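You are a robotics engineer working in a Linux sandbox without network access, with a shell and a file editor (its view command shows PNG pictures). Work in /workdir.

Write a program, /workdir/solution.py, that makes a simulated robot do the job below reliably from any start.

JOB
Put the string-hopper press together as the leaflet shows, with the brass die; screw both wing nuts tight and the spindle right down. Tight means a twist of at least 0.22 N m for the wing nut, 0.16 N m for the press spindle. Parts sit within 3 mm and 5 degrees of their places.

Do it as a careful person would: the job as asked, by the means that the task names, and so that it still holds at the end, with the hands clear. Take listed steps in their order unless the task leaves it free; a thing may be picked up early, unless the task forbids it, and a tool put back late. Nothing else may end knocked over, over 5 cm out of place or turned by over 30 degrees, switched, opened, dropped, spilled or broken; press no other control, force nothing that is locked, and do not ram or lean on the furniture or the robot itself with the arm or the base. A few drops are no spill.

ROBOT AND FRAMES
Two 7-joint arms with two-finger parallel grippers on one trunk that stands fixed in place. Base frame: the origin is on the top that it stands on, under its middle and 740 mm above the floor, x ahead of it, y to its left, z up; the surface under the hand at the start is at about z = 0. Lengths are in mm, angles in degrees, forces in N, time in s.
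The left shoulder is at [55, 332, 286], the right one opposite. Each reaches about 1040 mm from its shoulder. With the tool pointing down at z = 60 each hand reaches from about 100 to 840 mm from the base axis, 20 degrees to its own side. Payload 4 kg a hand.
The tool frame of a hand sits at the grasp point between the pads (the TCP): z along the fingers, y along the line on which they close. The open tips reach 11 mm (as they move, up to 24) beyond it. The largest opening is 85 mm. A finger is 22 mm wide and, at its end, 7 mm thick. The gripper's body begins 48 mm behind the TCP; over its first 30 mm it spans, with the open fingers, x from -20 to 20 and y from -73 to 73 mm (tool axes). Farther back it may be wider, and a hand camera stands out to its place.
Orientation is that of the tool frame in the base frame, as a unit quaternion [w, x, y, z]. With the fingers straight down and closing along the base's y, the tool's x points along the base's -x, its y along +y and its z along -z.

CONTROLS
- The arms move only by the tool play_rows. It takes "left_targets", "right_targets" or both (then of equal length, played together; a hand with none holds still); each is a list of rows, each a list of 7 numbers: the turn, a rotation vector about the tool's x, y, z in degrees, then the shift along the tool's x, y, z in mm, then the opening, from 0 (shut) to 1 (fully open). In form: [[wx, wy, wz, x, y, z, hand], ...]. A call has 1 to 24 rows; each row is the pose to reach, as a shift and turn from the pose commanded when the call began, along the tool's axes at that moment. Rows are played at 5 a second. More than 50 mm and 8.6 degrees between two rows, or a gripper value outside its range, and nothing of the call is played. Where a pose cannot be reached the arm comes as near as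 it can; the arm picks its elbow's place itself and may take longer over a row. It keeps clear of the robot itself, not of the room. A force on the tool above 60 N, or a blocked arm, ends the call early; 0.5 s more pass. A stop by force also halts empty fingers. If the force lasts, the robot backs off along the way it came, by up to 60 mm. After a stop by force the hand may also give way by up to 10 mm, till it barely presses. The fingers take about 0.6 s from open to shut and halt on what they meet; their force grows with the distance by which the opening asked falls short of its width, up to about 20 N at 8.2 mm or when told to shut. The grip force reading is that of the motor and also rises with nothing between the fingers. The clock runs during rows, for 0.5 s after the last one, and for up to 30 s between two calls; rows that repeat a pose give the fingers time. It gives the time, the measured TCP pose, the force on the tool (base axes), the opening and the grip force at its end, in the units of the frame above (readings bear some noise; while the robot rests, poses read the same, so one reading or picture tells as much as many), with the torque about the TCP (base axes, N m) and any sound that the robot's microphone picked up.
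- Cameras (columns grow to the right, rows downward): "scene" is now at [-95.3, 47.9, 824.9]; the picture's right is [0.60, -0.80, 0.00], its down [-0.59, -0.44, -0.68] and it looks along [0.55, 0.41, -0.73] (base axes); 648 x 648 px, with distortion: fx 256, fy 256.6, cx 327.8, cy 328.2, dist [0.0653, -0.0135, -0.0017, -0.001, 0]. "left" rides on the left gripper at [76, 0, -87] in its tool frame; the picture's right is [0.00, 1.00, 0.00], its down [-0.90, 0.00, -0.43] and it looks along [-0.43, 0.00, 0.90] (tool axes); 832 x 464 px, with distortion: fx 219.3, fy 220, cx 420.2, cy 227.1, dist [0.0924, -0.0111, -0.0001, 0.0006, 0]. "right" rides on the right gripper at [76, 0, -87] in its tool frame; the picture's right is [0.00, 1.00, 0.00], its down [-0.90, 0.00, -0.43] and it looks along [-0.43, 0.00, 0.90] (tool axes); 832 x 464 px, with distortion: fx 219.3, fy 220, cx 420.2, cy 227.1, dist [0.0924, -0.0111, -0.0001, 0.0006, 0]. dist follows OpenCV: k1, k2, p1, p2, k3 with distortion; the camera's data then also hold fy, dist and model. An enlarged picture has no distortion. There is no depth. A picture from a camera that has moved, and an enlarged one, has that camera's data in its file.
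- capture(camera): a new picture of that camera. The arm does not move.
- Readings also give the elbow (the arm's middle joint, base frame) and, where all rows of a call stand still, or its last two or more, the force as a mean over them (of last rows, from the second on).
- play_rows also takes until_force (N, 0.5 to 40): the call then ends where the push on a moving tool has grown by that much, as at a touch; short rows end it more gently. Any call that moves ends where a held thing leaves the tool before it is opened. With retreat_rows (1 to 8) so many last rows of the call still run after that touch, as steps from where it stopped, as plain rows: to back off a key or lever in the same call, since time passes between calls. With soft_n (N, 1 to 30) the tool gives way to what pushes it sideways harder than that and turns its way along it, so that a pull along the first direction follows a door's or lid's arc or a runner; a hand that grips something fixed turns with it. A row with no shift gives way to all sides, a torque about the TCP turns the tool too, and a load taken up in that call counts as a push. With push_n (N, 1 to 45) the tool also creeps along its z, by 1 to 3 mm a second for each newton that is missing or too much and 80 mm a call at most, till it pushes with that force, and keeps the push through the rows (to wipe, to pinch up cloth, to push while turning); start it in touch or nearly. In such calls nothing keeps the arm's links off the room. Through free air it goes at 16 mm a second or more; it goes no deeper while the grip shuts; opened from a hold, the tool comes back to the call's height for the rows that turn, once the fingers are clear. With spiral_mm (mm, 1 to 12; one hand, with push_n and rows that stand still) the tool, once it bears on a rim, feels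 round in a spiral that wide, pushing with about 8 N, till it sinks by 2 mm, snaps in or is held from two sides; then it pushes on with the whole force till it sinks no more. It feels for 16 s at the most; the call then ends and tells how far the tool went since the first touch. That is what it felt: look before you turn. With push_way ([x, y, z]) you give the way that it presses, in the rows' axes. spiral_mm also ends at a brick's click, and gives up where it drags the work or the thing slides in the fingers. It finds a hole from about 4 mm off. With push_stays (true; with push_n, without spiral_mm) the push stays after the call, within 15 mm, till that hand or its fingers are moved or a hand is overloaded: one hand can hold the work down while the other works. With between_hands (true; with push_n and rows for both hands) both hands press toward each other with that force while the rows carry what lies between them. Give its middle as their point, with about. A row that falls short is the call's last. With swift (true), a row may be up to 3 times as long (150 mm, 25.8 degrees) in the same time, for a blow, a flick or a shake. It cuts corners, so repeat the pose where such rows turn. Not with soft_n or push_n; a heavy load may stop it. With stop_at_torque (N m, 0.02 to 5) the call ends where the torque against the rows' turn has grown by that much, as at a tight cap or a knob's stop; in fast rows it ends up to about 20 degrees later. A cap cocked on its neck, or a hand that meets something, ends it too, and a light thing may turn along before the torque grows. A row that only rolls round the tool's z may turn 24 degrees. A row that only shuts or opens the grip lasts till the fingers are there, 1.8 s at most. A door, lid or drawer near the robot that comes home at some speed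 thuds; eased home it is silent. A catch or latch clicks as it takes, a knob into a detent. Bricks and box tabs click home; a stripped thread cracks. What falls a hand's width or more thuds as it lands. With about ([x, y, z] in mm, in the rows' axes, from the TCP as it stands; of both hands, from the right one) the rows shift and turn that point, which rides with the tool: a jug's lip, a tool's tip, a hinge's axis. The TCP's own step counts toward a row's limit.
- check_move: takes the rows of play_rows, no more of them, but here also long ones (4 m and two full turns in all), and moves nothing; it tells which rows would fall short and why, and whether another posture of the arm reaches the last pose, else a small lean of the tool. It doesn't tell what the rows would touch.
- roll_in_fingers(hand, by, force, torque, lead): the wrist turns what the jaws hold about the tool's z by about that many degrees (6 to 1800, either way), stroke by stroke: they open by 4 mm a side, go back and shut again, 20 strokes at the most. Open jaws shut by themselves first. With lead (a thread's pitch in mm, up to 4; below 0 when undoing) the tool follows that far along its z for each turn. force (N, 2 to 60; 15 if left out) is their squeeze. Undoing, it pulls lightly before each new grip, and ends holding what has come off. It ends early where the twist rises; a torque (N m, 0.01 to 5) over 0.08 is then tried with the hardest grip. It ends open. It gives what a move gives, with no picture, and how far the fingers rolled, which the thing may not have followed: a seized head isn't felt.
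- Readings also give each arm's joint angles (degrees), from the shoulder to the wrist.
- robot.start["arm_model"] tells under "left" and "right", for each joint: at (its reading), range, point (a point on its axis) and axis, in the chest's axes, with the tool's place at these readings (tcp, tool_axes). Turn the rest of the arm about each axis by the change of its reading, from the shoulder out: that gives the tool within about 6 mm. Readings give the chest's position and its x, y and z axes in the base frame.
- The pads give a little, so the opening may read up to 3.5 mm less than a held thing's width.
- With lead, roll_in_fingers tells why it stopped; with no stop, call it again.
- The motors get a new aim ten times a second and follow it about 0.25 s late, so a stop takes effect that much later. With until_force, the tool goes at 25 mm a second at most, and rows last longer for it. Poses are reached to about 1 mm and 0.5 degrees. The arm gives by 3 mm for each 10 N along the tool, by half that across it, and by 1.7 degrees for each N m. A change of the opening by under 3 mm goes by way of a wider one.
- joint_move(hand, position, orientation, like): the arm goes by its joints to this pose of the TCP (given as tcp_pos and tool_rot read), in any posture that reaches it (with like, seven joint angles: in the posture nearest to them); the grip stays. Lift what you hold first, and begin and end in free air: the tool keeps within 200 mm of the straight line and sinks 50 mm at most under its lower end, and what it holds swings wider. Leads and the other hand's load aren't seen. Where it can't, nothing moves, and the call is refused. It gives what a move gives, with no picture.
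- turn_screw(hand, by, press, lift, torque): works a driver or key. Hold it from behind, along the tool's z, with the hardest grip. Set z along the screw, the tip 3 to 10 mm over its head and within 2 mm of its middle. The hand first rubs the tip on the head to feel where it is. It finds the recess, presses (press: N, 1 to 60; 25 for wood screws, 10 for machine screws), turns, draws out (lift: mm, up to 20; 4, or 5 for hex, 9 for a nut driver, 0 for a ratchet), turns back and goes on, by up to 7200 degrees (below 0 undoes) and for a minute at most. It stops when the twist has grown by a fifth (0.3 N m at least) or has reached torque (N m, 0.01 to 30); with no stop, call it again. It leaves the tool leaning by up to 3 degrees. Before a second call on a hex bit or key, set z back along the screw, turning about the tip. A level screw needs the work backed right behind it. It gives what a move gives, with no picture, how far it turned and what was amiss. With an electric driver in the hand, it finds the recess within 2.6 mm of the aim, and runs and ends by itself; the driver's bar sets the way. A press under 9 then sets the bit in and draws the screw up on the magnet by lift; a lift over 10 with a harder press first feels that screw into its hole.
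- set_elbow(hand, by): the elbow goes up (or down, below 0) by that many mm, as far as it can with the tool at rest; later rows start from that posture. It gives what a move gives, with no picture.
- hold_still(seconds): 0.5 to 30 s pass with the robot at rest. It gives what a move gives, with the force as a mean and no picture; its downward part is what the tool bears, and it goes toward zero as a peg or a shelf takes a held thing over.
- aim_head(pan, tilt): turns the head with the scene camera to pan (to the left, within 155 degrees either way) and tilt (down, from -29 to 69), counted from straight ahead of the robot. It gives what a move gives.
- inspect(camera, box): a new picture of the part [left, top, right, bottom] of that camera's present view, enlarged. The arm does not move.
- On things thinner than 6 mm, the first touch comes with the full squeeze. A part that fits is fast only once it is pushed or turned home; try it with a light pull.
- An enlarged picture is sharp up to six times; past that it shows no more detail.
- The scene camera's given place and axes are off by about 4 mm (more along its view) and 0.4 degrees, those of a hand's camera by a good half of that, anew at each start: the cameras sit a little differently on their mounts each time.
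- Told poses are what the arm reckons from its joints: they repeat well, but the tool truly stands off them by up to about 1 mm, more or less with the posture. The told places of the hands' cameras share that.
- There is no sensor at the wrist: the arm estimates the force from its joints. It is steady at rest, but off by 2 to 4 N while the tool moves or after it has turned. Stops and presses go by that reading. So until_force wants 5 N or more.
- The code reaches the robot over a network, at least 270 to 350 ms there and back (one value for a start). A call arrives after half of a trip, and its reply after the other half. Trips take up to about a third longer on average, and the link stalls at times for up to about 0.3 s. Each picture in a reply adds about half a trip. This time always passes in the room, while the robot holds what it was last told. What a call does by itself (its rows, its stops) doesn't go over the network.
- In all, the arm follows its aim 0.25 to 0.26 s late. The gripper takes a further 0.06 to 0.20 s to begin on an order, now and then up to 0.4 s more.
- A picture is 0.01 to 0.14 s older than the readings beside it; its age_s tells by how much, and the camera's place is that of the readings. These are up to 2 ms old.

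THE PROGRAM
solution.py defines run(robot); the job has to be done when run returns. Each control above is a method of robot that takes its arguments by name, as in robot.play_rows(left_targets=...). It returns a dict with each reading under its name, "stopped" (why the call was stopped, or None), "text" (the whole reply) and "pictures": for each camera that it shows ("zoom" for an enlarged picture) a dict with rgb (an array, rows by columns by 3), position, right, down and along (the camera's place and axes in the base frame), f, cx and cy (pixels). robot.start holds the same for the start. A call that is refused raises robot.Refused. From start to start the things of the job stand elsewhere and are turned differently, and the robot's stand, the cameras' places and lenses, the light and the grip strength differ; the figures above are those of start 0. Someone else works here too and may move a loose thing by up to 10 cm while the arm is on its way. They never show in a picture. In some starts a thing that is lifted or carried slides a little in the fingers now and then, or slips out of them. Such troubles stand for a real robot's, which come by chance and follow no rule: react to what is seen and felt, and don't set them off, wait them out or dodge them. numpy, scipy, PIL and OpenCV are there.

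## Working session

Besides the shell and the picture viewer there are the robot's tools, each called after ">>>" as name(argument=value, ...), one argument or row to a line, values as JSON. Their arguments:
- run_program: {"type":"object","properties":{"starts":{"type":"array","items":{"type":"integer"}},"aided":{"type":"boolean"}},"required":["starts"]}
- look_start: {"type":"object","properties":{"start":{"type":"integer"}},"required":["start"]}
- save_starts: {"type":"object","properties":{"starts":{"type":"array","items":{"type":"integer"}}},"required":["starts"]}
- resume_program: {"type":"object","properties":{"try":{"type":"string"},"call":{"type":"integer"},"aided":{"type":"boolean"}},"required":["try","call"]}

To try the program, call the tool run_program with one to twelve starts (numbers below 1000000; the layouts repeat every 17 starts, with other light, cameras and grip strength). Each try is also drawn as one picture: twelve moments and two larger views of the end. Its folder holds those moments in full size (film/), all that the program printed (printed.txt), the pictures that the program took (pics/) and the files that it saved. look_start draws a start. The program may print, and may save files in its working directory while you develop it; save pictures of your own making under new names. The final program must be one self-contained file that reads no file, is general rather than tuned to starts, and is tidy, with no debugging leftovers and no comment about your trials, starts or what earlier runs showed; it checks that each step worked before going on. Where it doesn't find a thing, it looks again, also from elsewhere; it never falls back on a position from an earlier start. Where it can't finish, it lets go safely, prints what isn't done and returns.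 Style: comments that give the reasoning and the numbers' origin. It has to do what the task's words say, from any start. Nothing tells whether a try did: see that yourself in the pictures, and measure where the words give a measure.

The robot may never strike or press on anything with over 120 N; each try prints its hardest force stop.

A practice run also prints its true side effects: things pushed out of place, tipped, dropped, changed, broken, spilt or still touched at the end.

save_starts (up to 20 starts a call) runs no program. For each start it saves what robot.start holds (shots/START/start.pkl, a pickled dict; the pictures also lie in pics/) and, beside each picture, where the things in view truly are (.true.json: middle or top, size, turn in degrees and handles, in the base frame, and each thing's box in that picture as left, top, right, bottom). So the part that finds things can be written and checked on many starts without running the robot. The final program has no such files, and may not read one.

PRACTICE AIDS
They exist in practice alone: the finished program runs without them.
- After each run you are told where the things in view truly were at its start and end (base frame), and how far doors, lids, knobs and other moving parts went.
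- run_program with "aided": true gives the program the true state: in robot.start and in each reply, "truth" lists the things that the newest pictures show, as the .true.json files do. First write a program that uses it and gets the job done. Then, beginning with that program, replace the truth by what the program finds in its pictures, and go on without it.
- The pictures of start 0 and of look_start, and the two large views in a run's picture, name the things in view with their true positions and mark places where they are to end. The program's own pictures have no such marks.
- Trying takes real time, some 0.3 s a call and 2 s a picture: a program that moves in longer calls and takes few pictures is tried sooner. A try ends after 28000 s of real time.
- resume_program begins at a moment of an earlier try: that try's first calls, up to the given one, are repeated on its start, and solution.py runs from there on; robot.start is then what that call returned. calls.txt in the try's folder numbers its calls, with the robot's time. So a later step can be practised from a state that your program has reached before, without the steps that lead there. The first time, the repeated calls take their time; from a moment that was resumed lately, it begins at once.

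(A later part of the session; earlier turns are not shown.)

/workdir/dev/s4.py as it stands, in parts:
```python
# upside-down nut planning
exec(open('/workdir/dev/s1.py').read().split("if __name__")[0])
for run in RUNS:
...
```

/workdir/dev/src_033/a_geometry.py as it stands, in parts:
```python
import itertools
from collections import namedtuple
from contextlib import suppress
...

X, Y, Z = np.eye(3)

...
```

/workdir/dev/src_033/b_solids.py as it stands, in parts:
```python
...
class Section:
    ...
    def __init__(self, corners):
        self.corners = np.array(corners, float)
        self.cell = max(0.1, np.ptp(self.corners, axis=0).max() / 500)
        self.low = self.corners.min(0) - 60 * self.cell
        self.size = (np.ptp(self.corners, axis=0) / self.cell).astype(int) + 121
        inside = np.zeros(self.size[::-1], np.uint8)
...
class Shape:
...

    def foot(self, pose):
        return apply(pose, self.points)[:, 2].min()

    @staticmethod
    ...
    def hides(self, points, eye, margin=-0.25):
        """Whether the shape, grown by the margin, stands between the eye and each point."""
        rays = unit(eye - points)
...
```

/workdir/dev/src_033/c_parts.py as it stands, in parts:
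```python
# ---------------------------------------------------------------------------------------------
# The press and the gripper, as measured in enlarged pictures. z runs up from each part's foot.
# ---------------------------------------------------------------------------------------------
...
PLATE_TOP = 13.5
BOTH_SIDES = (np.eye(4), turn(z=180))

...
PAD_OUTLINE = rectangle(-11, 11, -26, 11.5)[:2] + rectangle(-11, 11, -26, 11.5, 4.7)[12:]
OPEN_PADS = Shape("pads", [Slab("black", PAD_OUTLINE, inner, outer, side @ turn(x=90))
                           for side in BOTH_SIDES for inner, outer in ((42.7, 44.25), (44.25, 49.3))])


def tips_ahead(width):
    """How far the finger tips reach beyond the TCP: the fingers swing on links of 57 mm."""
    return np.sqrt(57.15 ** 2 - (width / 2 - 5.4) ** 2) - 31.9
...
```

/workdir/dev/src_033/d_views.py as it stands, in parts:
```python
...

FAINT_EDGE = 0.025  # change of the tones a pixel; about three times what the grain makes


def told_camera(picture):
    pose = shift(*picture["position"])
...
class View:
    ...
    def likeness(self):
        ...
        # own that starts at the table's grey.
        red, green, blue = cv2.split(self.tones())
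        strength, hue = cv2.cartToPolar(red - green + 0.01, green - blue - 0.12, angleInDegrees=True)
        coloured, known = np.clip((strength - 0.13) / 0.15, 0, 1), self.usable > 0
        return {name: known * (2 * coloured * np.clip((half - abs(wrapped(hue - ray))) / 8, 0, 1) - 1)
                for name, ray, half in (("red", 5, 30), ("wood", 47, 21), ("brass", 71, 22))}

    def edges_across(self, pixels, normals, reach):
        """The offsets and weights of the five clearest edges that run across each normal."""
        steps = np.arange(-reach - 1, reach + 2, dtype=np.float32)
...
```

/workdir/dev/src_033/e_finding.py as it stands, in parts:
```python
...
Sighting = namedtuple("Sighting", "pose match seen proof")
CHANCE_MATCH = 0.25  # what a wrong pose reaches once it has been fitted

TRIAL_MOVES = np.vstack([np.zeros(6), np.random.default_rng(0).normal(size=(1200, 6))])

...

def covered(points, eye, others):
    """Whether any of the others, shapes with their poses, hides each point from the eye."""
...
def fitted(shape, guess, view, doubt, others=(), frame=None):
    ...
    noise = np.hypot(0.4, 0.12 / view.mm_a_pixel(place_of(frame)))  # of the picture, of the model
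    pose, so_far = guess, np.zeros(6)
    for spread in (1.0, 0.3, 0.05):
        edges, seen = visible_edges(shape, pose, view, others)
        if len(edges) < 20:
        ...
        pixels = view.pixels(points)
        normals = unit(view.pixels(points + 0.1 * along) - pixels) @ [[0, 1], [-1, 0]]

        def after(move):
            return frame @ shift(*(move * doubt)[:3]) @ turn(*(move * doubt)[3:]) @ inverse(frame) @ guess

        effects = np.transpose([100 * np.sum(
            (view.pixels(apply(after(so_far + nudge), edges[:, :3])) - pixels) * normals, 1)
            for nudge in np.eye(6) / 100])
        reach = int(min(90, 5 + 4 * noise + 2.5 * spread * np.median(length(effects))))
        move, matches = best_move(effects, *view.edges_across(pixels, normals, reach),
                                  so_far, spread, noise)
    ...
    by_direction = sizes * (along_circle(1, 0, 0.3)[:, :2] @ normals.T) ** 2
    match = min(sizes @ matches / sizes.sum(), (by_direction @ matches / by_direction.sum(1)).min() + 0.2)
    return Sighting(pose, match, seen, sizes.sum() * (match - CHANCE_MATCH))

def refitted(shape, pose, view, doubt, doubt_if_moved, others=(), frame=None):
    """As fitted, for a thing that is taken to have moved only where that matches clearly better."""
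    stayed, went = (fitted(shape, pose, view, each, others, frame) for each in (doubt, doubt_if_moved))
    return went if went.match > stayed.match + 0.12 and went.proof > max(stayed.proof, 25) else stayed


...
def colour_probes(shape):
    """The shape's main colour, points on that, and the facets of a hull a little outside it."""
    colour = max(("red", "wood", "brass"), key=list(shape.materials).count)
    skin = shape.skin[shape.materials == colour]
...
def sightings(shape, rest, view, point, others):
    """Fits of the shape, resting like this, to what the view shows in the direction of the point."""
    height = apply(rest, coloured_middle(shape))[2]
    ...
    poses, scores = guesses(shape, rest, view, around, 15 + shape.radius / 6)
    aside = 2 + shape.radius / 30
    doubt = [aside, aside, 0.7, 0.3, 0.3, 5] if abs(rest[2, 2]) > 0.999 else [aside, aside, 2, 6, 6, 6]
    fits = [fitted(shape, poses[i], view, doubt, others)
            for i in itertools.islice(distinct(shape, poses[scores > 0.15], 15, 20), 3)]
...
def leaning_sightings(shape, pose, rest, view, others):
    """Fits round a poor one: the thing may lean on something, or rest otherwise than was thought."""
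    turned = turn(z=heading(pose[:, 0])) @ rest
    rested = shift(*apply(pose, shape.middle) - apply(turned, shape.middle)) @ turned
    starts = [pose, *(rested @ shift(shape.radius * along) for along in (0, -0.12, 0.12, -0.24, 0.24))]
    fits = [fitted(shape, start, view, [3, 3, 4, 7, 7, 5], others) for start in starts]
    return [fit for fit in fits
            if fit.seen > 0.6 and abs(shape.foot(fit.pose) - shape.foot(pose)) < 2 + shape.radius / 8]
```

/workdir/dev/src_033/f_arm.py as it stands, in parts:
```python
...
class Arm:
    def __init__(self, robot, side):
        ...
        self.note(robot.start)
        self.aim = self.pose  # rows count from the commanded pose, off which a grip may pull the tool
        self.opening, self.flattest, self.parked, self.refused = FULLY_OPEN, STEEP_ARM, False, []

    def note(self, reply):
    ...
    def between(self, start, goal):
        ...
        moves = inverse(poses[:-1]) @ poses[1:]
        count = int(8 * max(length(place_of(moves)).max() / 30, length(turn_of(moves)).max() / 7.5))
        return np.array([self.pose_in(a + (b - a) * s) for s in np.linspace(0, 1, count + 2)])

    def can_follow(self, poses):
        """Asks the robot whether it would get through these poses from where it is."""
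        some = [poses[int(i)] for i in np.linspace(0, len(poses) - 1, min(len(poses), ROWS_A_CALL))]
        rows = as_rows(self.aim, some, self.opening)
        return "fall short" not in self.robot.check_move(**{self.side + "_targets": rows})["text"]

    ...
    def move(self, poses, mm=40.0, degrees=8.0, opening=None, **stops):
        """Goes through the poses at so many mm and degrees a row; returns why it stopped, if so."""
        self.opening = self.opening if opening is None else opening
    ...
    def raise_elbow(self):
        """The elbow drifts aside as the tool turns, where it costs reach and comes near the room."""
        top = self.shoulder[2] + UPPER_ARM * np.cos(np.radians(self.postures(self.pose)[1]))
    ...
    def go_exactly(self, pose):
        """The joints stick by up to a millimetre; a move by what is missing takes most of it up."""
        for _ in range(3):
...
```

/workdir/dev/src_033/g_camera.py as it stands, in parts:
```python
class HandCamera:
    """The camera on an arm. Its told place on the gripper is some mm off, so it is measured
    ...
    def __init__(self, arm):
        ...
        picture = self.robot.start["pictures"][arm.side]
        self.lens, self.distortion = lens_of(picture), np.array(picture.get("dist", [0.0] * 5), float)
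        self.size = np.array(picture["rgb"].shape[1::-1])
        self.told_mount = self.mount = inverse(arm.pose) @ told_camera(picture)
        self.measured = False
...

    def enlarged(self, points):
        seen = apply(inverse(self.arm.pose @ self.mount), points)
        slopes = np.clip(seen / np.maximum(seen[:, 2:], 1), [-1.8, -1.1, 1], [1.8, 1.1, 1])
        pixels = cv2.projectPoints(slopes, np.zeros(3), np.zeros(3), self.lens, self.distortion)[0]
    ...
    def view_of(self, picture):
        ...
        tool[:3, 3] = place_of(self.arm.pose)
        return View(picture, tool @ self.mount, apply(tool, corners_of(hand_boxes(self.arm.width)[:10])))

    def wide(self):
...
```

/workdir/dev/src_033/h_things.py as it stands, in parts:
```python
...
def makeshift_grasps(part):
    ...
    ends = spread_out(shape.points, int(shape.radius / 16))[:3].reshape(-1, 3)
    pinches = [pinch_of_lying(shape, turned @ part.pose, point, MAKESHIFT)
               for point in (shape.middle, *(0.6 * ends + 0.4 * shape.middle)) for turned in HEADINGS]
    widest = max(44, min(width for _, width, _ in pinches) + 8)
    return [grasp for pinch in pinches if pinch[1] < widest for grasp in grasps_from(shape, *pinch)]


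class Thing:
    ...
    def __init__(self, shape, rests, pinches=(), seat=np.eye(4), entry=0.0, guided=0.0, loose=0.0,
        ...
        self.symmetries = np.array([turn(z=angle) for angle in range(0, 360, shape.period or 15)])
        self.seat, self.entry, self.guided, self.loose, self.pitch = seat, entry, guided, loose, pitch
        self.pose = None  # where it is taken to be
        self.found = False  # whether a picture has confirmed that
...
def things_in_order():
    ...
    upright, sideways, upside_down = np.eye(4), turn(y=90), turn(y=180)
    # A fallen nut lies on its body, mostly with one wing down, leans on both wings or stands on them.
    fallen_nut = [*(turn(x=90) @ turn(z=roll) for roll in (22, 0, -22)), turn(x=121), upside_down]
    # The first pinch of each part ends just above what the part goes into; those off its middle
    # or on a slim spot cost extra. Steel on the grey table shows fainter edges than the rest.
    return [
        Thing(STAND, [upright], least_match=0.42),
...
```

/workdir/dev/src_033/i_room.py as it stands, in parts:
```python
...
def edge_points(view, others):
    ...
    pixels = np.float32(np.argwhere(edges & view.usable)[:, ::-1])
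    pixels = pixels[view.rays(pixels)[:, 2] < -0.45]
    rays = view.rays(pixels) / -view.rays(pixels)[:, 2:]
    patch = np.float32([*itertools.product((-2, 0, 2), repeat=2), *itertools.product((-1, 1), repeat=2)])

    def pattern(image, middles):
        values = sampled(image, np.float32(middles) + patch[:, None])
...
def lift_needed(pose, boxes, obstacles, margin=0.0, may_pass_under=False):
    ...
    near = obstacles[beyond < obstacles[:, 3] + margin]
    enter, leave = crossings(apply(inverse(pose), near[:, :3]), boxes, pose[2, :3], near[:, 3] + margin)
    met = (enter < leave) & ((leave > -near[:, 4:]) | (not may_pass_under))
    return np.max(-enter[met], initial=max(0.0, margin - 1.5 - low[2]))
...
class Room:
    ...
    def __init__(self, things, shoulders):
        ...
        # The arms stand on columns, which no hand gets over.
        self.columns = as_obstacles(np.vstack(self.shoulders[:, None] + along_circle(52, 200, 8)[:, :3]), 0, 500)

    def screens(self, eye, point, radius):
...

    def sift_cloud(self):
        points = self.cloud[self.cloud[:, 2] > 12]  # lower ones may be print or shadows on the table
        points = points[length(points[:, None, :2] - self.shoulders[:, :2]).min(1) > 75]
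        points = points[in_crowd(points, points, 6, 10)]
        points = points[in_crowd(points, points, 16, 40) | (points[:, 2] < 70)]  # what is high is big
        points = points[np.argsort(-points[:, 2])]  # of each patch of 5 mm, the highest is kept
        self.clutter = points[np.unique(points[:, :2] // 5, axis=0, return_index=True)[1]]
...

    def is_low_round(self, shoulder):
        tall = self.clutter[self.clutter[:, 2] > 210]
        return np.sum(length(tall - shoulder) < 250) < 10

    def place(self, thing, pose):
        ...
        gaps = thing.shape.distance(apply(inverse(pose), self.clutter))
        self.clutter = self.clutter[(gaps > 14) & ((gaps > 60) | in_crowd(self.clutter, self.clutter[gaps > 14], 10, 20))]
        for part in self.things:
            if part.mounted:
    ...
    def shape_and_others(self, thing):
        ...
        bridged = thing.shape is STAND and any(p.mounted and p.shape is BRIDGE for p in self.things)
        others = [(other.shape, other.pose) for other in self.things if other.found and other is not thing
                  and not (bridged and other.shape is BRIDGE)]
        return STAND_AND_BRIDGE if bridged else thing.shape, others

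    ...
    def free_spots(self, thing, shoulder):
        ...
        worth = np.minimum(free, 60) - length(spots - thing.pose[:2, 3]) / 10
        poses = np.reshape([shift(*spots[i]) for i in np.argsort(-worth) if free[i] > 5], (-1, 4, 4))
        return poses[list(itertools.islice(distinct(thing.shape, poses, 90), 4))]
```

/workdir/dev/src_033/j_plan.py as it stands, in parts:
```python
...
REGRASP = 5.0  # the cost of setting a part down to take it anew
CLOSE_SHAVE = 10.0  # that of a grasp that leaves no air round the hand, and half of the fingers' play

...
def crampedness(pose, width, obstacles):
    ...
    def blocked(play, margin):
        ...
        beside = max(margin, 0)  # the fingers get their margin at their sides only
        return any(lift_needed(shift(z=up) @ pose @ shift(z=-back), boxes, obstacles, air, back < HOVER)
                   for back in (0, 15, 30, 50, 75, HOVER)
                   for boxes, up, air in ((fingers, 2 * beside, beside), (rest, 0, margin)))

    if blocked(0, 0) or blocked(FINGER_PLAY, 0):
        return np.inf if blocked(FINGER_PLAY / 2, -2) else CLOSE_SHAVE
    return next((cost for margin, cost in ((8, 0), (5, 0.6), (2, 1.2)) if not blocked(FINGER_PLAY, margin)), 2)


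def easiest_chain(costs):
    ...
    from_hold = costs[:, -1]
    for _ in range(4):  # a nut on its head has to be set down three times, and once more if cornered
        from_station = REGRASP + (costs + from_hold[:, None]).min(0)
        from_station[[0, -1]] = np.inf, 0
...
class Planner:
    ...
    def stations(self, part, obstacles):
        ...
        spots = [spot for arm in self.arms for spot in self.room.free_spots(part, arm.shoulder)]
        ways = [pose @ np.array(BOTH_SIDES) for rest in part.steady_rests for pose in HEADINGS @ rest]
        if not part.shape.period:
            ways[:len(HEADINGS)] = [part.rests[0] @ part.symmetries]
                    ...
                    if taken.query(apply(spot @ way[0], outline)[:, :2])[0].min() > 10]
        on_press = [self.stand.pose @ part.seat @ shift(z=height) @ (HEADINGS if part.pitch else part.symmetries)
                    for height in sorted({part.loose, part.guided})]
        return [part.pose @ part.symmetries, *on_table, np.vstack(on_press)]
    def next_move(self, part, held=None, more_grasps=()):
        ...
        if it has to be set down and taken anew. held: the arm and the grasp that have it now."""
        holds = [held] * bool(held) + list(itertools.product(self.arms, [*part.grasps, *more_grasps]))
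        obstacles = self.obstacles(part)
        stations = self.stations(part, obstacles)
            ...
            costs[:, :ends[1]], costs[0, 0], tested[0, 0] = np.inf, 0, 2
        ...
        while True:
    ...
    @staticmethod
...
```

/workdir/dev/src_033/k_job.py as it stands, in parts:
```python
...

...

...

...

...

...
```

```bash
cd /workdir; cat > /tmp/tidy1.py <<'E'
import sys; sys.path.insert(0,'/workdir/dev')
from ed import *
# a
sub('a','import itertools\n','''"""Puts the string-hopper press together in the order of its leaflet: brass die, barrel, piston,
bridge, two wing nuts, spindle.

Each part is described once, as a few solids. The hand's camera finds it by its colour and then
fits its edges, which gives its pose to about a millimetre. Whatever else stands on the table is
known only as points in space, and is kept clear of. A planner picks the arm, the grasp and the way
through the air, and sets a part down for a new grasp if it lies badly.

Nothing is taken on trust. A part is looked at before it is taken, in the hand, and on the press,
and a screw is turned until the wrist feels its torque. If a part has been moved or has slipped
out, it is searched for and the job goes on from what is seen.
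"""
import itertools
''')
sub('a','X, Y, Z = np.eye(3)','X, Z = np.eye(3)[[0, 2]]')
# b
sub('b','''        self.cell = max(0.1, np.ptp(self.corners, axis=0).max() / 500)
        self.low = self.corners.min(0) - 60 * self.cell
''','''        self.cell = max(0.1, np.ptp(self.corners, axis=0).max() / 500)
        self.low = self.corners.min(0) - 60 * self.cell  # the table reaches 60 cells past the border
''')
sub('b','''    def foot(self, pose):
''','''    def foot(self, pose):
        """The height of the lowest point in this pose."""
''')
sub('b','''        """Whether the shape, grown by the margin, stands between the eye and each point."""''',
'''        """Whether the shape, grown by the margin, stands between the eye and each point. Each ray
        goes on in steps as long as its distance from the shape."""''')
# c
sub('c','''# The press and the gripper, as measured in enlarged pictures. z runs up from each part's foot.''',
'''# The press and the gripper. All sizes are measured in enlarged pictures from several sides.
# z runs up from each part's foot.''')
sub('c','''OPEN_PADS = Shape("pads", [Slab("black", PAD_OUTLINE, inner, outer, side @ turn(x=90))
                           for side in BOTH_SIDES for inner, outer in ((42.7, 44.25), (44.25, 49.3))])''',
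'''OPEN_PADS = Shape("pads", [
    Slab("black", PAD_OUTLINE, inner, outer, side @ turn(x=90))
    for side in BOTH_SIDES for inner, outer in ((42.7, 44.25), (44.25, 49.3))])''')
sub('c','''    """How far the finger tips reach beyond the TCP: the fingers swing on links of 57 mm."""''',
'''    """How far the finger tips reach beyond the TCP, from 11 mm when open to some 25 when shut:
    the fingers swing on links of 57 mm."""''')
# d
span('d','        red, green, blue = cv2.split','    def edges_across','''        red, green, blue = cv2.split(self.tones())
        strength, hue = cv2.cartToPolar(red - green + 0.01, green - blue - 0.12,
                                        angleInDegrees=True)
        coloured = np.clip((strength - 0.13) / 0.15, 0, 1)  # a camera's colour cast stays under that
        return {name: (2 * coloured * np.clip((half - abs(wrapped(hue - ray))) / 8, 0, 1) - 1)
                * (self.usable > 0) for name, (ray, half) in HUES.items()}

''')
sub('d','''about three times what the grain makes
''','''about three times what the grain makes
# Each material's hue as measured in pictures, and how far light and gloss take it either way.
HUES = {"red": (5, 30), "wood": (47, 21), "brass": (71, 22)}
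''')
sub('e','colour = max(("red", "wood", "brass"), key','colour = max(HUES, key')
# e
sub('e','''    pose, so_far = guess, np.zeros(6)
    for spread in (1.0, 0.3, 0.05):
''','''
    def after(move):
        change = shift(*(move * doubt)[:3]) @ turn(*(move * doubt)[3:])
        return frame @ change @ inverse(frame) @ guess

    pose, so_far = guess, np.zeros(6)
    for spread in (1.0, 0.3, 0.05):
''')
sub('e','''[[0, 1], [-1, 0]]

        def after(move):
            return frame @ shift(*(move * doubt)[:3]) @ turn(*(move * doubt)[3:]) @ inverse(frame) @ guess

''','''[[0, 1], [-1, 0]]
''')
sub('e','''    match = min(sizes @ matches / sizes.sum(), (by_direction @ matches / by_direction.sum(1)).min() + 0.2)
''','''    weakest = np.min(by_direction @ matches / by_direction.sum(1))
    match = min(sizes @ matches / sizes.sum(), weakest + 0.2)
''')
sub('e','''    """As fitted, for a thing that is taken to have moved only where that matches clearly better."""
    stayed, went = (fitted(shape, pose, view, each, others, frame) for each in (doubt, doubt_if_moved))
    return went if went.match > stayed.match + 0.12 and went.proof > max(stayed.proof, 25) else stayed
''','''    """As fitted, for a thing that is taken to have moved only if that matches clearly better."""
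    stayed = fitted(shape, pose, view, doubt, others, frame)
    went = fitted(shape, pose, view, doubt_if_moved, others, frame)
    clearly_better = went.match > stayed.match + 0.12 and went.proof > max(stayed.proof, 25)
    return went if clearly_better else stayed
''')
sub('e','''    """Fits of the shape, resting like this, to what the view shows in the direction of the point."""''',
'''    """Fits of the shape, resting like this, to what the view shows toward the point."""''')
sub('e','''    aside = 2 + shape.radius / 30
    doubt = [aside, aside, 0.7, 0.3, 0.3, 5] if abs(rest[2, 2]) > 0.999 else [aside, aside, 2, 6, 6, 6]
''','''    aside, on_end = 2 + shape.radius / 30, abs(rest[2, 2]) > 0.999  # what lies may lie unevenly
    doubt = [aside, aside, 0.7, 0.3, 0.3, 5] if on_end else [aside, aside, 2, 6, 6, 6]
''')
sub('e','''    """Fits round a poor one: the thing may lean on something, or rest otherwise than was thought."""''',
'''    """Fits round a poor one: the thing may lean on something, or rest otherwise than thought."""''')
sub('e','''    starts = [pose, *(rested @ shift(shape.radius * along) for along in (0, -0.12, 0.12, -0.24, 0.24))]
    fits = [fitted(shape, start, view, [3, 3, 4, 7, 7, 5], others) for start in starts]
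    return [fit for fit in fits
            if fit.seen > 0.6 and abs(shape.foot(fit.pose) - shape.foot(pose)) < 2 + shape.radius / 8]
''','''    starts = [rested @ shift(shape.radius * along) for along in (0, -0.12, 0.12, -0.24, 0.24)]
    fits = [fitted(shape, start, view, [3, 3, 4, 7, 7, 5], others) for start in (pose, *starts)]
    return [fit for fit in fits if fit.seen > MOSTLY_SEEN
            and abs(shape.foot(fit.pose) - shape.foot(pose)) < 2 + shape.radius / 8]
''')
sub('e','''once it has been fitted
''','''once it has been fitted
MOSTLY_SEEN = 0.6  # with less of a part in sight, too many other things look like it
''')
# f
sub('f','''        self.aim = self.pose  # rows count from the commanded pose, off which a grip may pull the tool
        self.opening, self.flattest, self.parked, self.refused = FULLY_OPEN, STEEP_ARM, False, []
''','''        # Rows count from the commanded pose, off which a grip may pull the tool.
        self.aim, self.opening = self.pose, FULLY_OPEN
        self.flattest, self.parked, self.refused = STEEP_ARM, False, []
''')
sub('f','''        count = int(8 * max(length(place_of(moves)).max() / 30, length(turn_of(moves)).max() / 7.5))
''','''        count = int(8 * np.max([length(place_of(moves)) / 30, length(turn_of(moves)) / 7.5]))
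''')
sub('f','''        some = [poses[int(i)] for i in np.linspace(0, len(poses) - 1, min(len(poses), ROWS_A_CALL))]
        rows = as_rows(self.aim, some, self.opening)
''','''        some = np.linspace(0, len(poses) - 1, min(len(poses), ROWS_A_CALL))
        rows = as_rows(self.aim, [poses[int(i)] for i in some], self.opening)
''')
sub('f','''        """Goes through the poses at so many mm and degrees a row; returns why it stopped, if so."""''',
'''        """Goes through the poses at so many mm and degrees a row (the robot takes up to 50 and
        8.6). Returns why it stopped, if it did."""''')
sub('f','''        """The elbow drifts aside as the tool turns, where it costs reach and comes near the room."""''',
'''        """The elbow drifts aside as the tool turns; there it costs reach and nears the room."""''')
sub('f','''        """The joints stick by up to a millimetre; a move by what is missing takes most of it up."""''',
'''        """Poses are reached to about a millimetre; a move by what is missing takes most of it up.
        The tightest fit, of the bridge on its studs and of the piston, has 0.6 mm of play."""''')
# g
sub('g','''class HandCamera:''','''# ---------------------------------------------------------------------------------------------
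# The hands' cameras.
# ---------------------------------------------------------------------------------------------


class HandCamera:''')
sub('g','''        self.lens, self.distortion = lens_of(picture), np.array(picture.get("dist", [0.0] * 5), float)
        self.size = np.array(picture["rgb"].shape[1::-1])
''','''        self.lens, self.size = lens_of(picture), np.array(picture["rgb"].shape[1::-1])
        self.distortion = np.array(picture.get("dist", [0.0] * 5), float)
''')
sub('g','''    def enlarged(self, points):
''','''    def enlarged(self, points):
        """A picture of the box round the points, as far as they are in the field of view."""
''')
sub('g','''        return View(picture, tool @ self.mount, apply(tool, corners_of(hand_boxes(self.arm.width)[:10])))
''','''        fingers = apply(tool, corners_of(hand_boxes(self.arm.width)[:10]))
        return View(picture, tool @ self.mount, fingers)
''')
# h
sub('h','''    pinches = [pinch_of_lying(shape, turned @ part.pose, point, MAKESHIFT)
               for point in (shape.middle, *(0.6 * ends + 0.4 * shape.middle)) for turned in HEADINGS]
    widest = max(44, min(width for _, width, _ in pinches) + 8)
    return [grasp for pinch in pinches if pinch[1] < widest for grasp in grasps_from(shape, *pinch)]
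''','''    points = [shape.middle, *(0.6 * ends + 0.4 * shape.middle)]
    pinches = [pinch_of_lying(shape, turned @ part.pose, point, MAKESHIFT)
               for point in points for turned in HEADINGS]
    widest = max(44, min(width for _, width, _ in pinches) + 8)  # a nut may be held any way round
    return [grasp for pinch in pinches if pinch[1] < widest for grasp in grasps_from(shape, *pinch)]
''')
sub('h','''        self.seat, self.entry, self.guided, self.loose, self.pitch = seat, entry, guided, loose, pitch
''','''        self.seat, self.pitch = seat, pitch
        self.entry, self.guided, self.loose = entry, guided, loose
''')
sub('h','''    # A fallen nut lies on its body, mostly with one wing down, leans on both wings or stands on them.
''','''    # A fallen nut lies on its body, mostly with one wing down, or leans or stands on both wings.
''')
sub('h','''    # The first pinch of each part ends just above what the part goes into; those off its middle
    # or on a slim spot cost extra. Steel on the grey table shows fainter edges than the rest.
''','''    # Rests, seats and heights follow from the shapes; the pitches are those of M8 and M12.
    # The first pinch of each part ends just above what the part goes into; those off its middle
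    # or on a slim spot cost extra. Steel on the grey table shows fainter edges than the rest.
''')
# i
sub('i','''    pixels = pixels[view.rays(pixels)[:, 2] < -0.45]
''','''    pixels = pixels[view.rays(pixels)[:, 2] < -0.45]  # flatter rays pass beyond the table
''')
sub('i','''    patch = np.float32([*itertools.product((-2, 0, 2), repeat=2), *itertools.product((-1, 1), repeat=2)])
''','''    patch = np.float32([*itertools.product((-2, 0, 2), repeat=2),
                        *itertools.product((-1, 1), repeat=2)])
''')
sub('i','''    enter, leave = crossings(apply(inverse(pose), near[:, :3]), boxes, pose[2, :3], near[:, 3] + margin)
''','''    points = apply(inverse(pose), near[:, :3])
    enter, leave = crossings(points, boxes, pose[2, :3], near[:, 3] + margin)
''')
sub('i','''        self.columns = as_obstacles(np.vstack(self.shoulders[:, None] + along_circle(52, 200, 8)[:, :3]), 0, 500)
''','''        rings = np.vstack(self.shoulders[:, None] + along_circle(52, 200, 8)[:, :3])
        self.columns = as_obstacles(rings, 0, 500)
''')
sub('i','''    def sift_cloud(self):
        points = self.cloud[self.cloud[:, 2] > 12]  # lower ones may be print or shadows on the table
''','''    def sift_cloud(self):
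        """Picks the points to keep clear of. Where things stand round about, there is table."""
        points = self.cloud[self.cloud[:, 2] > 12]  # lower ones may be print or shadows
''')
sub('i','''        points = points[in_crowd(points, points, 16, 40) | (points[:, 2] < 70)]  # what is high is big
''','''        points = points[in_crowd(points, points, 16, 40) | (points[:, 2] < 70)]  # high means big
''')
sub('i','''    def is_low_round(self, shoulder):
''','''    def is_low_round(self, shoulder):
        """Whether nothing near the shoulder stands as high as a level upper arm's underside."""
''')
sub('i','''        self.clutter = self.clutter[(gaps > 14) & ((gaps > 60) | in_crowd(self.clutter, self.clutter[gaps > 14], 10, 20))]
''','''        stray = (gaps <= 60) & ~in_crowd(self.clutter, self.clutter[gaps > 14], 10, 20)
        self.clutter = self.clutter[(gaps > 14) & ~stray]
''')
sub('i','''        others = [(other.shape, other.pose) for other in self.things if other.found and other is not thing
                  and not (bridged and other.shape is BRIDGE)]
''','''        others = [(other.shape, other.pose) for other in self.things
                  if other.found and other is not thing and not (bridged and other.shape is BRIDGE)]
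''')
sub('i','''        poses = np.reshape([shift(*spots[i]) for i in np.argsort(-worth) if free[i] > 5], (-1, 4, 4))
''','''        best_first = [shift(*spots[i]) for i in np.argsort(-worth) if free[i] > 5]
        poses = np.reshape(best_first, (-1, 4, 4))
''')
# j
sub('j','''CLOSE_SHAVE = 10.0  # that of a grasp that leaves no air round the hand, and half of the fingers' play''',
'''CLOSE_SHAVE = 10.0  # that of a grasp with no air round the hand and half of the fingers' play''')
sub('j','''        return any(lift_needed(shift(z=up) @ pose @ shift(z=-back), boxes, obstacles, air, back < HOVER)
                   for back in (0, 15, 30, 50, 75, HOVER)
                   for boxes, up, air in ((fingers, 2 * beside, beside), (rest, 0, margin)))
''','''        return any(
            lift_needed(shift(z=up) @ pose @ shift(z=-back), boxes, obstacles, air, back < HOVER)
            for back in (0, 15, 30, 50, 75, HOVER)
            for boxes, up, air in ((fingers, 2 * beside, beside), (rest, 0, margin)))
''')
sub('j','''    return next((cost for margin, cost in ((8, 0), (5, 0.6), (2, 1.2)) if not blocked(FINGER_PLAY, margin)), 2)
''','''    return next((cost for margin, cost in ((8, 0), (5, 0.6), (2, 1.2))
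                 if not blocked(FINGER_PLAY, margin)), 2)
''')
sub('j','''    for _ in range(4):  # a nut on its head has to be set down three times, and once more if cornered
''','''    for _ in range(4):  # a nut on its head is set down three times, and once more if cornered
''')
sub('j','''        ways = [pose @ np.array(BOTH_SIDES) for rest in part.steady_rests for pose in HEADINGS @ rest]
''','''        ways = [pose @ BOTH_SIDES for rest in part.steady_rests for pose in HEADINGS @ rest]
''')
sub('c','BOTH_SIDES = (np.eye(4), turn(z=180))','BOTH_SIDES = np.array([np.eye(4), turn(z=180)])')
sub('j','''        on_press = [self.stand.pose @ part.seat @ shift(z=height) @ (HEADINGS if part.pitch else part.symmetries)
''','''        turns = HEADINGS if part.pitch else part.symmetries
        on_press = [self.stand.pose @ part.seat @ shift(z=height) @ turns
''')
sub('j','''        holds = [held] * bool(held) + list(itertools.product(self.arms, [*part.grasps, *more_grasps]))
''','''        holds = [held] if held else []
        holds += itertools.product(self.arms, [*part.grasps, *more_grasps])
''')
sub('j','''        # The slow tests, for room and then by asking the robot, are made only on what is in the lead.
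''','''        # The slow tests, for room and then by asking the robot, are made only on the best so far.
''')
sub('j','''            links = [(hold, ends[k] + costs[hold, ends[k]:ends[k + 1]].argmin()) for hold, k in chain]
''','''            links = [(hold, ends[k] + costs[hold, ends[k]:ends[k + 1]].argmin())
                     for hold, k in chain]
''')
sub('j','''    def rough_costs(part, arm, grasp, poses, first_on_press):
''','''    def rough_costs(part, arm, grasp, poses, first_on_press):
        """What it costs to hold the part like this in each pose, if only the table is in the way."""
''')
sub('j','''            costs[level < level[len(part.symmetries):first_on_press].max(initial=0) - 0.01] = np.inf
''','''            nearest = level[len(part.symmetries):first_on_press].max(initial=0)
            costs[level < nearest - 0.01] = np.inf
''')
sub('j','''            on_axis = any(within(pose, grasp.pose, 5, 12) for pose in HEADINGS @ part.grasps[0].pose)
''','''            on_axis = any(within(way, grasp.pose, 5, 12) for way in HEADINGS @ part.grasps[0].pose)
''')
sub('j','''            # A part that is let go early has to slide in by itself; a finger under it would tip it.
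''','''            # A part let go early has to slide in by itself; a finger under it would tip it.
''')
sub('j','''        start = next((pose for pose in backs if arm.pose[2, 3] < 90 and lift(pose, -2) <= 0), arm.pose)
''','''        free = (pose for pose in backs if lift(pose, -2) <= 0)
        start = next(free, arm.pose) if arm.pose[2, 3] < 90 else arm.pose
''')
sub('j','''            poses = np.vstack([straight] if via is None else [arm.between(start, via), arm.between(via, goal)])
''','''            legs = [straight] if via is None else [arm.between(start, via), arm.between(via, goal)]
            poses = np.vstack(legs)
''')
sub('j','''            lifts = np.array([lift(pose, 18, floor) for pose in poses])
            rising, falling = np.maximum.accumulate(lifts), np.maximum.accumulate(lifts[::-1])[::-1]
''','''            lifts = np.array([lift(pose, 18, floor) for pose in poses])  # over half a step of air
            rising, falling = np.maximum.accumulate(lifts), np.maximum.accumulate(lifts[::-1])[::-1]
''')
E
python3 /tmp/tidy1.py; cat src/[a-j]*.py | awk 'length>100'; echo ----; awk 'length>100' src/k_job.py | wc -l
```

```text
        self.low = self.corners.min(0) - 60 * self.cell  # the table reaches 60 cells past the border
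        coloured = np.clip((strength - 0.13) / 0.15, 0, 1)  # a camera's colour cast stays under that
        """What it costs to hold the part like this in each pose, if only the table is in the way."""
----
25
```

```bash
cd /workdir; cat > /tmp/tidy2.py <<'E'
import sys; sys.path.insert(0,'/workdir/dev')
from ed import *
sub('b','# the table reaches 60 cells past the border','# the table has a rim of 60 cells')
sub('d',"# a camera's colour cast stays under that","# less may be the camera's colour cast")
sub('f','''        The tightest fit, of the bridge on its studs and of the piston, has 0.6 mm of play."""''','''        The parts fit each other with 0.6 mm of play."""''')
sub('h','''    # Rests, seats and heights follow from the shapes; the pitches are those of M8 and M12.
''','''    # Rests, seats and heights follow from the shapes; a pitch is how far one turn takes it down.
''')
sub('j','''"""What it costs to hold the part like this in each pose, if only the table is in the way."""''','''"""The cost of holding the part like this in each pose, with only the table in the way."""''')
sub('k','''        poses, scores = guesses(STAND, np.eye(4), View(picture, told_camera(picture)), (0, 0), 1000)
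        if len(scores) and scores[0] > 0.44:  # its pictures on the leaflet get up to 0.4
''','''        poses, scores = guesses(STAND, np.eye(4), View(picture, told_camera(picture)), (0, 0), 1000)
        if len(scores) and scores[0] > 0.44:  # its drawings on the leaflet score up to 0.4
''')
sub('k','''        """The far arm is out of the way straight ahead; the near one has to turn to its outer side."""''',
'''        """The far arm is out of the way straight ahead; the near one turns to its outer side."""''')
sub('k','''    def change_to(self, arm):
''','''    def change_to(self, arm):
        """Parks the working arm and brings this one over the press."""
''')
sub('k','''        middle = place_of(thing.pose)
        angles = heading(middle - self.arm.shoulder) + first + np.arange(0, 360, 90)
        return [self.arm.over(middle + apply(turn(z=angle), radius * X), height) for angle in angles]
''','''        """Four poses round the thing; the angle of the first counts from its far side."""
        middle = place_of(thing.pose)
        angles = heading(middle - self.arm.shoulder) + first + np.arange(0, 360, 90)
        return [self.arm.over(middle + apply(turn(z=a), radius * X), height) for a in angles]
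''')
sub('k','''            for aside in (shift(y=50), shift(-50), shift()):
''','''            for aside in (shift(y=50), shift(-50), shift()):  # both ways, so that every edge shifts
''')
span('k','    def recognise(self','    def search(self','''    def recognise(self, thing, point, expected=()):
        """Whether an enlarged picture shows the thing near the point, in one of the expected
        poses or at rest; if so, its pose is noted."""
        shape, others = self.room.shape_and_others(thing)
        view = self.camera.close_up(point, length(shape.points - coloured_middle(shape)).max() + 15)

        def at_rest(kind, rest):
            covers = [other for other in others if kind is shape or other[0] is not kind]
            return [fit for fit in sightings(kind, rest, view, point, covers)
                    if fit.seen > MOSTLY_SEEN]

        def is_its_twin(fit):
            return any(length(apply(fit.pose, shape.middle) - apply(pose, shape.middle)) <= 15
                       for other, pose in others if other is shape)

        # Most credit goes to its having stayed, less to its place on the press or its usual rest,
        # and least to its having fallen over or leaning.
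        fits = [fitted(shape, pose, view, [1.5, 1.5, 2, 1, 1, 5], others) for pose in expected]
        fits = [credited(fit, 1.3) for fit in fits if fit.seen > 0.2]
        if thing.found:
            stayed = fitted(shape, thing.pose, view, [1, 1, 0.7, 0.7, 0.7, 1.5], others)
            fits.append(credited(stayed, 1.8, 0.1))
        rival = max((fit.match - 0.1 for kind in LOOK_ALIKES.get(shape, ())
                     for fit in at_rest(kind, np.eye(4))), default=0)
        near_plate = length((point - place_of(self.stand.pose))[:2]) < 130
        levels = (0, PLATE_TOP) if near_plate and thing is not self.stand else (0,)
        for level, rest in itertools.product(levels, thing.rests):
            fits += [credited(fit, 1.35 if rest is thing.rests[0] else 1.15)
                     for fit in at_rest(shape, shift(z=level) @ rest) if fit.match > rival]
        fits = [fit for fit in fits if not is_its_twin(fit)]
        if not fits:
            return False
        best = best_proven(fits)
        for _ in range(2):
            if abs(best.match - thing.least_match) < 0.15 or best.pose[2, 2] < -0.9:  # doubtful
                leaning = leaning_sightings(shape, best.pose, thing.rests[0], view, others)
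                best = best_proven([best, *(credited(fit, 1.1) for fit in leaning)])
        if best.match < thing.least_match or best.proof < 1.2 * shape.radius:
            return False
        self.room.place(thing, best.pose)
        return True

    def scan(self, thing, view):
        """Whether one of the likeliest patches of colour in the view turns out to be the thing.
        One that has gone missing may have fallen over, and is sought harder."""
        shape, others = self.room.shape_and_others(thing)
        rests, patches = (thing.rests[:1], 3) if thing.pose is None else (thing.rests[:2], 5)
        poses, scores = map(np.concatenate, zip(*(
            guesses(shape, rest, view, place_of(self.stand.pose), 500, others) for rest in rests)))
        poses = poses[np.argsort(-scores)[:np.sum(scores > 0.3)]]
        points = (apply(poses[i], coloured_middle(shape))
                  for i in distinct(shape, poses, shape.radius))
        points = (p for p in points if not self.room.screens(view.eye, p, min(shape.radius, 40)))
        return any(self.recognise(thing, point) for point in itertools.islice(points, patches))

    def look_at(self, thing):
        """Whether the thing is about where it is taken to be, or has sunk from there into place."""
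        self.arm.settle()
        poses, seat = [thing.pose], self.stand.pose @ thing.seat
        if thing is not self.stand and length((place_of(thing.pose) - place_of(seat))[:2]) < 25:
            poses += [seat @ shift(z=height) @ turned for height in sorted({0, thing.loose})
                      for turned in HEADINGS[:12 if thing.pitch else 1]]
        thing.found = self.recognise(thing, apply(poses[-1], coloured_middle(thing.shape)), poses)
        return thing.found

''')
span('k','    def search(self','    def measure_stand','''    def search(self, thing, misses):
        """Looks for a thing from here, from round its last place, from round the stand, and then
        with the other hand's camera. Since a view may mislead, each miss starts from a new one."""
        seen_before, arms = thing.pose is not None, sorted(self.arms, key=lambda arm: arm.parked)
        for arm in arms[:1] if self.held else arms:
            self.change_to(arm)
            poses = [*self.viewpoints(self.stand, 280, 300, 0),
                     *self.viewpoints(self.stand, 200, SAFE_HEIGHT)]
            if seen_before:
                poses[:0] = None, *self.viewpoints(thing, 130, 250 + thing.pose[2, 3] / 2, 180)
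            first = max(misses - 1, 0) % len(poses)
            for pose in poses[first:] + poses[:first]:
                with suppress(NoWay):
                    if pose is not None:
                        self.fly(pose)
                        self.arm.grip(0 if self.held else FULLY_OPEN)
                    if (seen_before and self.look_at(thing)) or self.scan(thing, self.camera.wide()):
                        return
        raise Lost(f"the {thing.name} is nowhere to be seen")

''')
sub('e','''def covered(points''','''def best_proven(fits):
    return max(fits, key=lambda fit: fit.proof)


def covered(points''')
sub('k','''                       [0.8, 0.8, 0.5, 0.3, 0.3, 0.4], [4, 4, 0.5, 0.3, 0.3, 3], others, shift(*middle))
''','''                       [0.8, 0.8, 0.5, 0.3, 0.3, 0.4], [4, 4, 0.5, 0.3, 0.3, 3],
                       others, shift(*middle))
''')
sub('k','''        self.room.place(self.stand, shift(*apply(fit.pose, point)) @ turn(z=heading(fit.pose[:, 0]))
                        @ shift(*-point))
''','''        upright = turn(z=heading(fit.pose[:, 0]))
        self.room.place(self.stand, shift(*apply(fit.pose, point)) @ upright @ shift(*-point))
''')
sub('k','''        fit = refitted(shape, pose, view, [0.4, 0.3, 0.4, 0.7, 1, 0.7], [3, 0.5, 3, 2, 10, 2], frame=pads)
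''','''        fit = refitted(shape, pose, view, [0.4, 0.3, 0.4, 0.7, 1, 0.7], [3, 0.5, 3, 2, 10, 2],
                       frame=pads)
''')
sub('k','''        """How far above its seat the part is seen to stand; infinite if it is beside it or askew."""''',
'''        """How far above its seat the part is seen to stand; infinite if beside it or askew."""''')
sub('k','''        in_line = max(length(apply(pose, part.shape.middle)[:2]), angle_between(pose[:3, 2], Z), -pose[2, 3]) < slack
        return pose[2, 3] if in_line else np.inf
''','''        aside, askew = length(apply(pose, part.shape.middle)[:2]), angle_between(pose[:3, 2], Z)
        return pose[2, 3] if max(aside, askew, -pose[2, 3]) < slack else np.inf
''')
sub('k','''    def pick(self, part, grasp, pose):
''','''    def pick(self, part, grasp, pose):
        """Comes to the pose in two steps, each after a new look, and closes the fingers."""
''')
sub('k','''            same = self.look_at(part) and [new for new in part.pose @ part.symmetries @ grasp.pose
                                           if within(new, pose, 8, 7.6)]
''','''            # The same grasp comes every 15 degrees round a round part, so one is within 7.5.
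            same = self.look_at(part) and [new for new in part.pose @ part.symmetries @ grasp.pose
                                           if within(new, pose, 8, 7.6)]
''')
sub('k','''        if grasp.cost == MAKESHIFT and self.arm.width > 3.5:
''','''        if grasp.cost == MAKESHIFT and self.arm.width > 3.5:  # a wing, the thinnest spot, has 3.9
''')
sub('k','''        self.arm.grip(self.planner.opening(part, self.arm.pose, max(self.grasp.width, self.arm.width)))
''','''        width = max(self.grasp.width, self.arm.width)
        self.arm.grip(self.planner.opening(part, self.arm.pose, width))
''')
sub('k','''        return (heading(start[:, 0]) - heading(self.arm.pose[:, 0]) + 90) % 360 - 90, bool(stopped)
''','''        return (heading(start[:, 0]) - heading(self.arm.pose[:, 0]) + 90) % 360 - 90, bool(stopped)
''')
sub('k','''        """Turns a part that stands on its thread, half a turn to each new grip, until it is tight."""
        grasp, opening, clear = part.grasps[0], 54.0, shift(z=24)  # free of wings and of the handle
''','''        """Turns a part that stands on its thread, half a turn to each grip, until it is tight."""
        grasp, opening, clear = part.grasps[0], 54.0, shift(z=24)  # free of wings and of the handle
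''')
sub('k','''            return self.planner.stroke_start(self.arm, part, reckoned_height()) @ turn(z=-angle) @ grasp.pose
''','''            start = self.planner.stroke_start(self.arm, part, reckoned_height())
            return start @ turn(z=-angle) @ grasp.pose
''')
sub('k','''        """Does, again and again, what is next for the part as things stand, until it is in place."""
        misses = 0
        for _ in range(20):
''','''        """Does what is next for the part as things stand, over and over, until it is in place."""
        misses = 0
        for _ in range(20):  # two rounds if all goes well, up to six more for each fall
''')
sub('k','''            except Trouble as trouble:
                print(f"{part.name}: {trouble}; trying again")''','''            except (Trouble, self.robot.Refused) as trouble:
                print(f"{part.name}: {trouble}; trying again")''')
sub('k','''        self.arm.move([shift(z=15) @ self.arm.pose if self.held else self.arm.pose @ shift(z=-30)], mm=10)
''','''        away = shift(z=15) @ self.arm.pose if self.held else self.arm.pose @ shift(z=-30)
        with suppress(Trouble):
            self.arm.go([away], mm=10)
''')
E
python3 /tmp/tidy2.py; cat src/*.py | awk 'length>100'; for f in src/*.py; do echo "$f: $(head -c 30 $f | head -2 | tr '\n' '|') ... $(tail -c 4 $f | xxd -p)"; done
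```

```text
                    if (seen_before and self.look_at(thing)) or self.scan(thing, self.camera.wide()):
src/a_geometry.py: """Puts the string-hopper pres ... 
src/b_solids.py: || ... 
src/c_parts.py: # ---------------------------- ... 
src/d_views.py: # ---------------------------- ... 
src/e_finding.py: # ---------------------------- ... 
src/f_arm.py: # ---------------------------- ... 
src/g_camera.py: # ---------------------------- ... 
src/h_things.py: # ---------------------------- ... 
src/i_room.py: # ---------------------------- ... 
src/j_plan.py: # ---------------------------- ... 
src/k_job.py: # ---------------------------- ... bash: xxd: command not found
bash: xxd: command not found
bash: xxd: command not found
bash: xxd: command not found
bash: xxd: command not found
bash: xxd: command not found
bash: xxd: command not found
bash: xxd: command not found
bash: xxd: command not found
bash: xxd: command not found
bash: xxd: command not found
```

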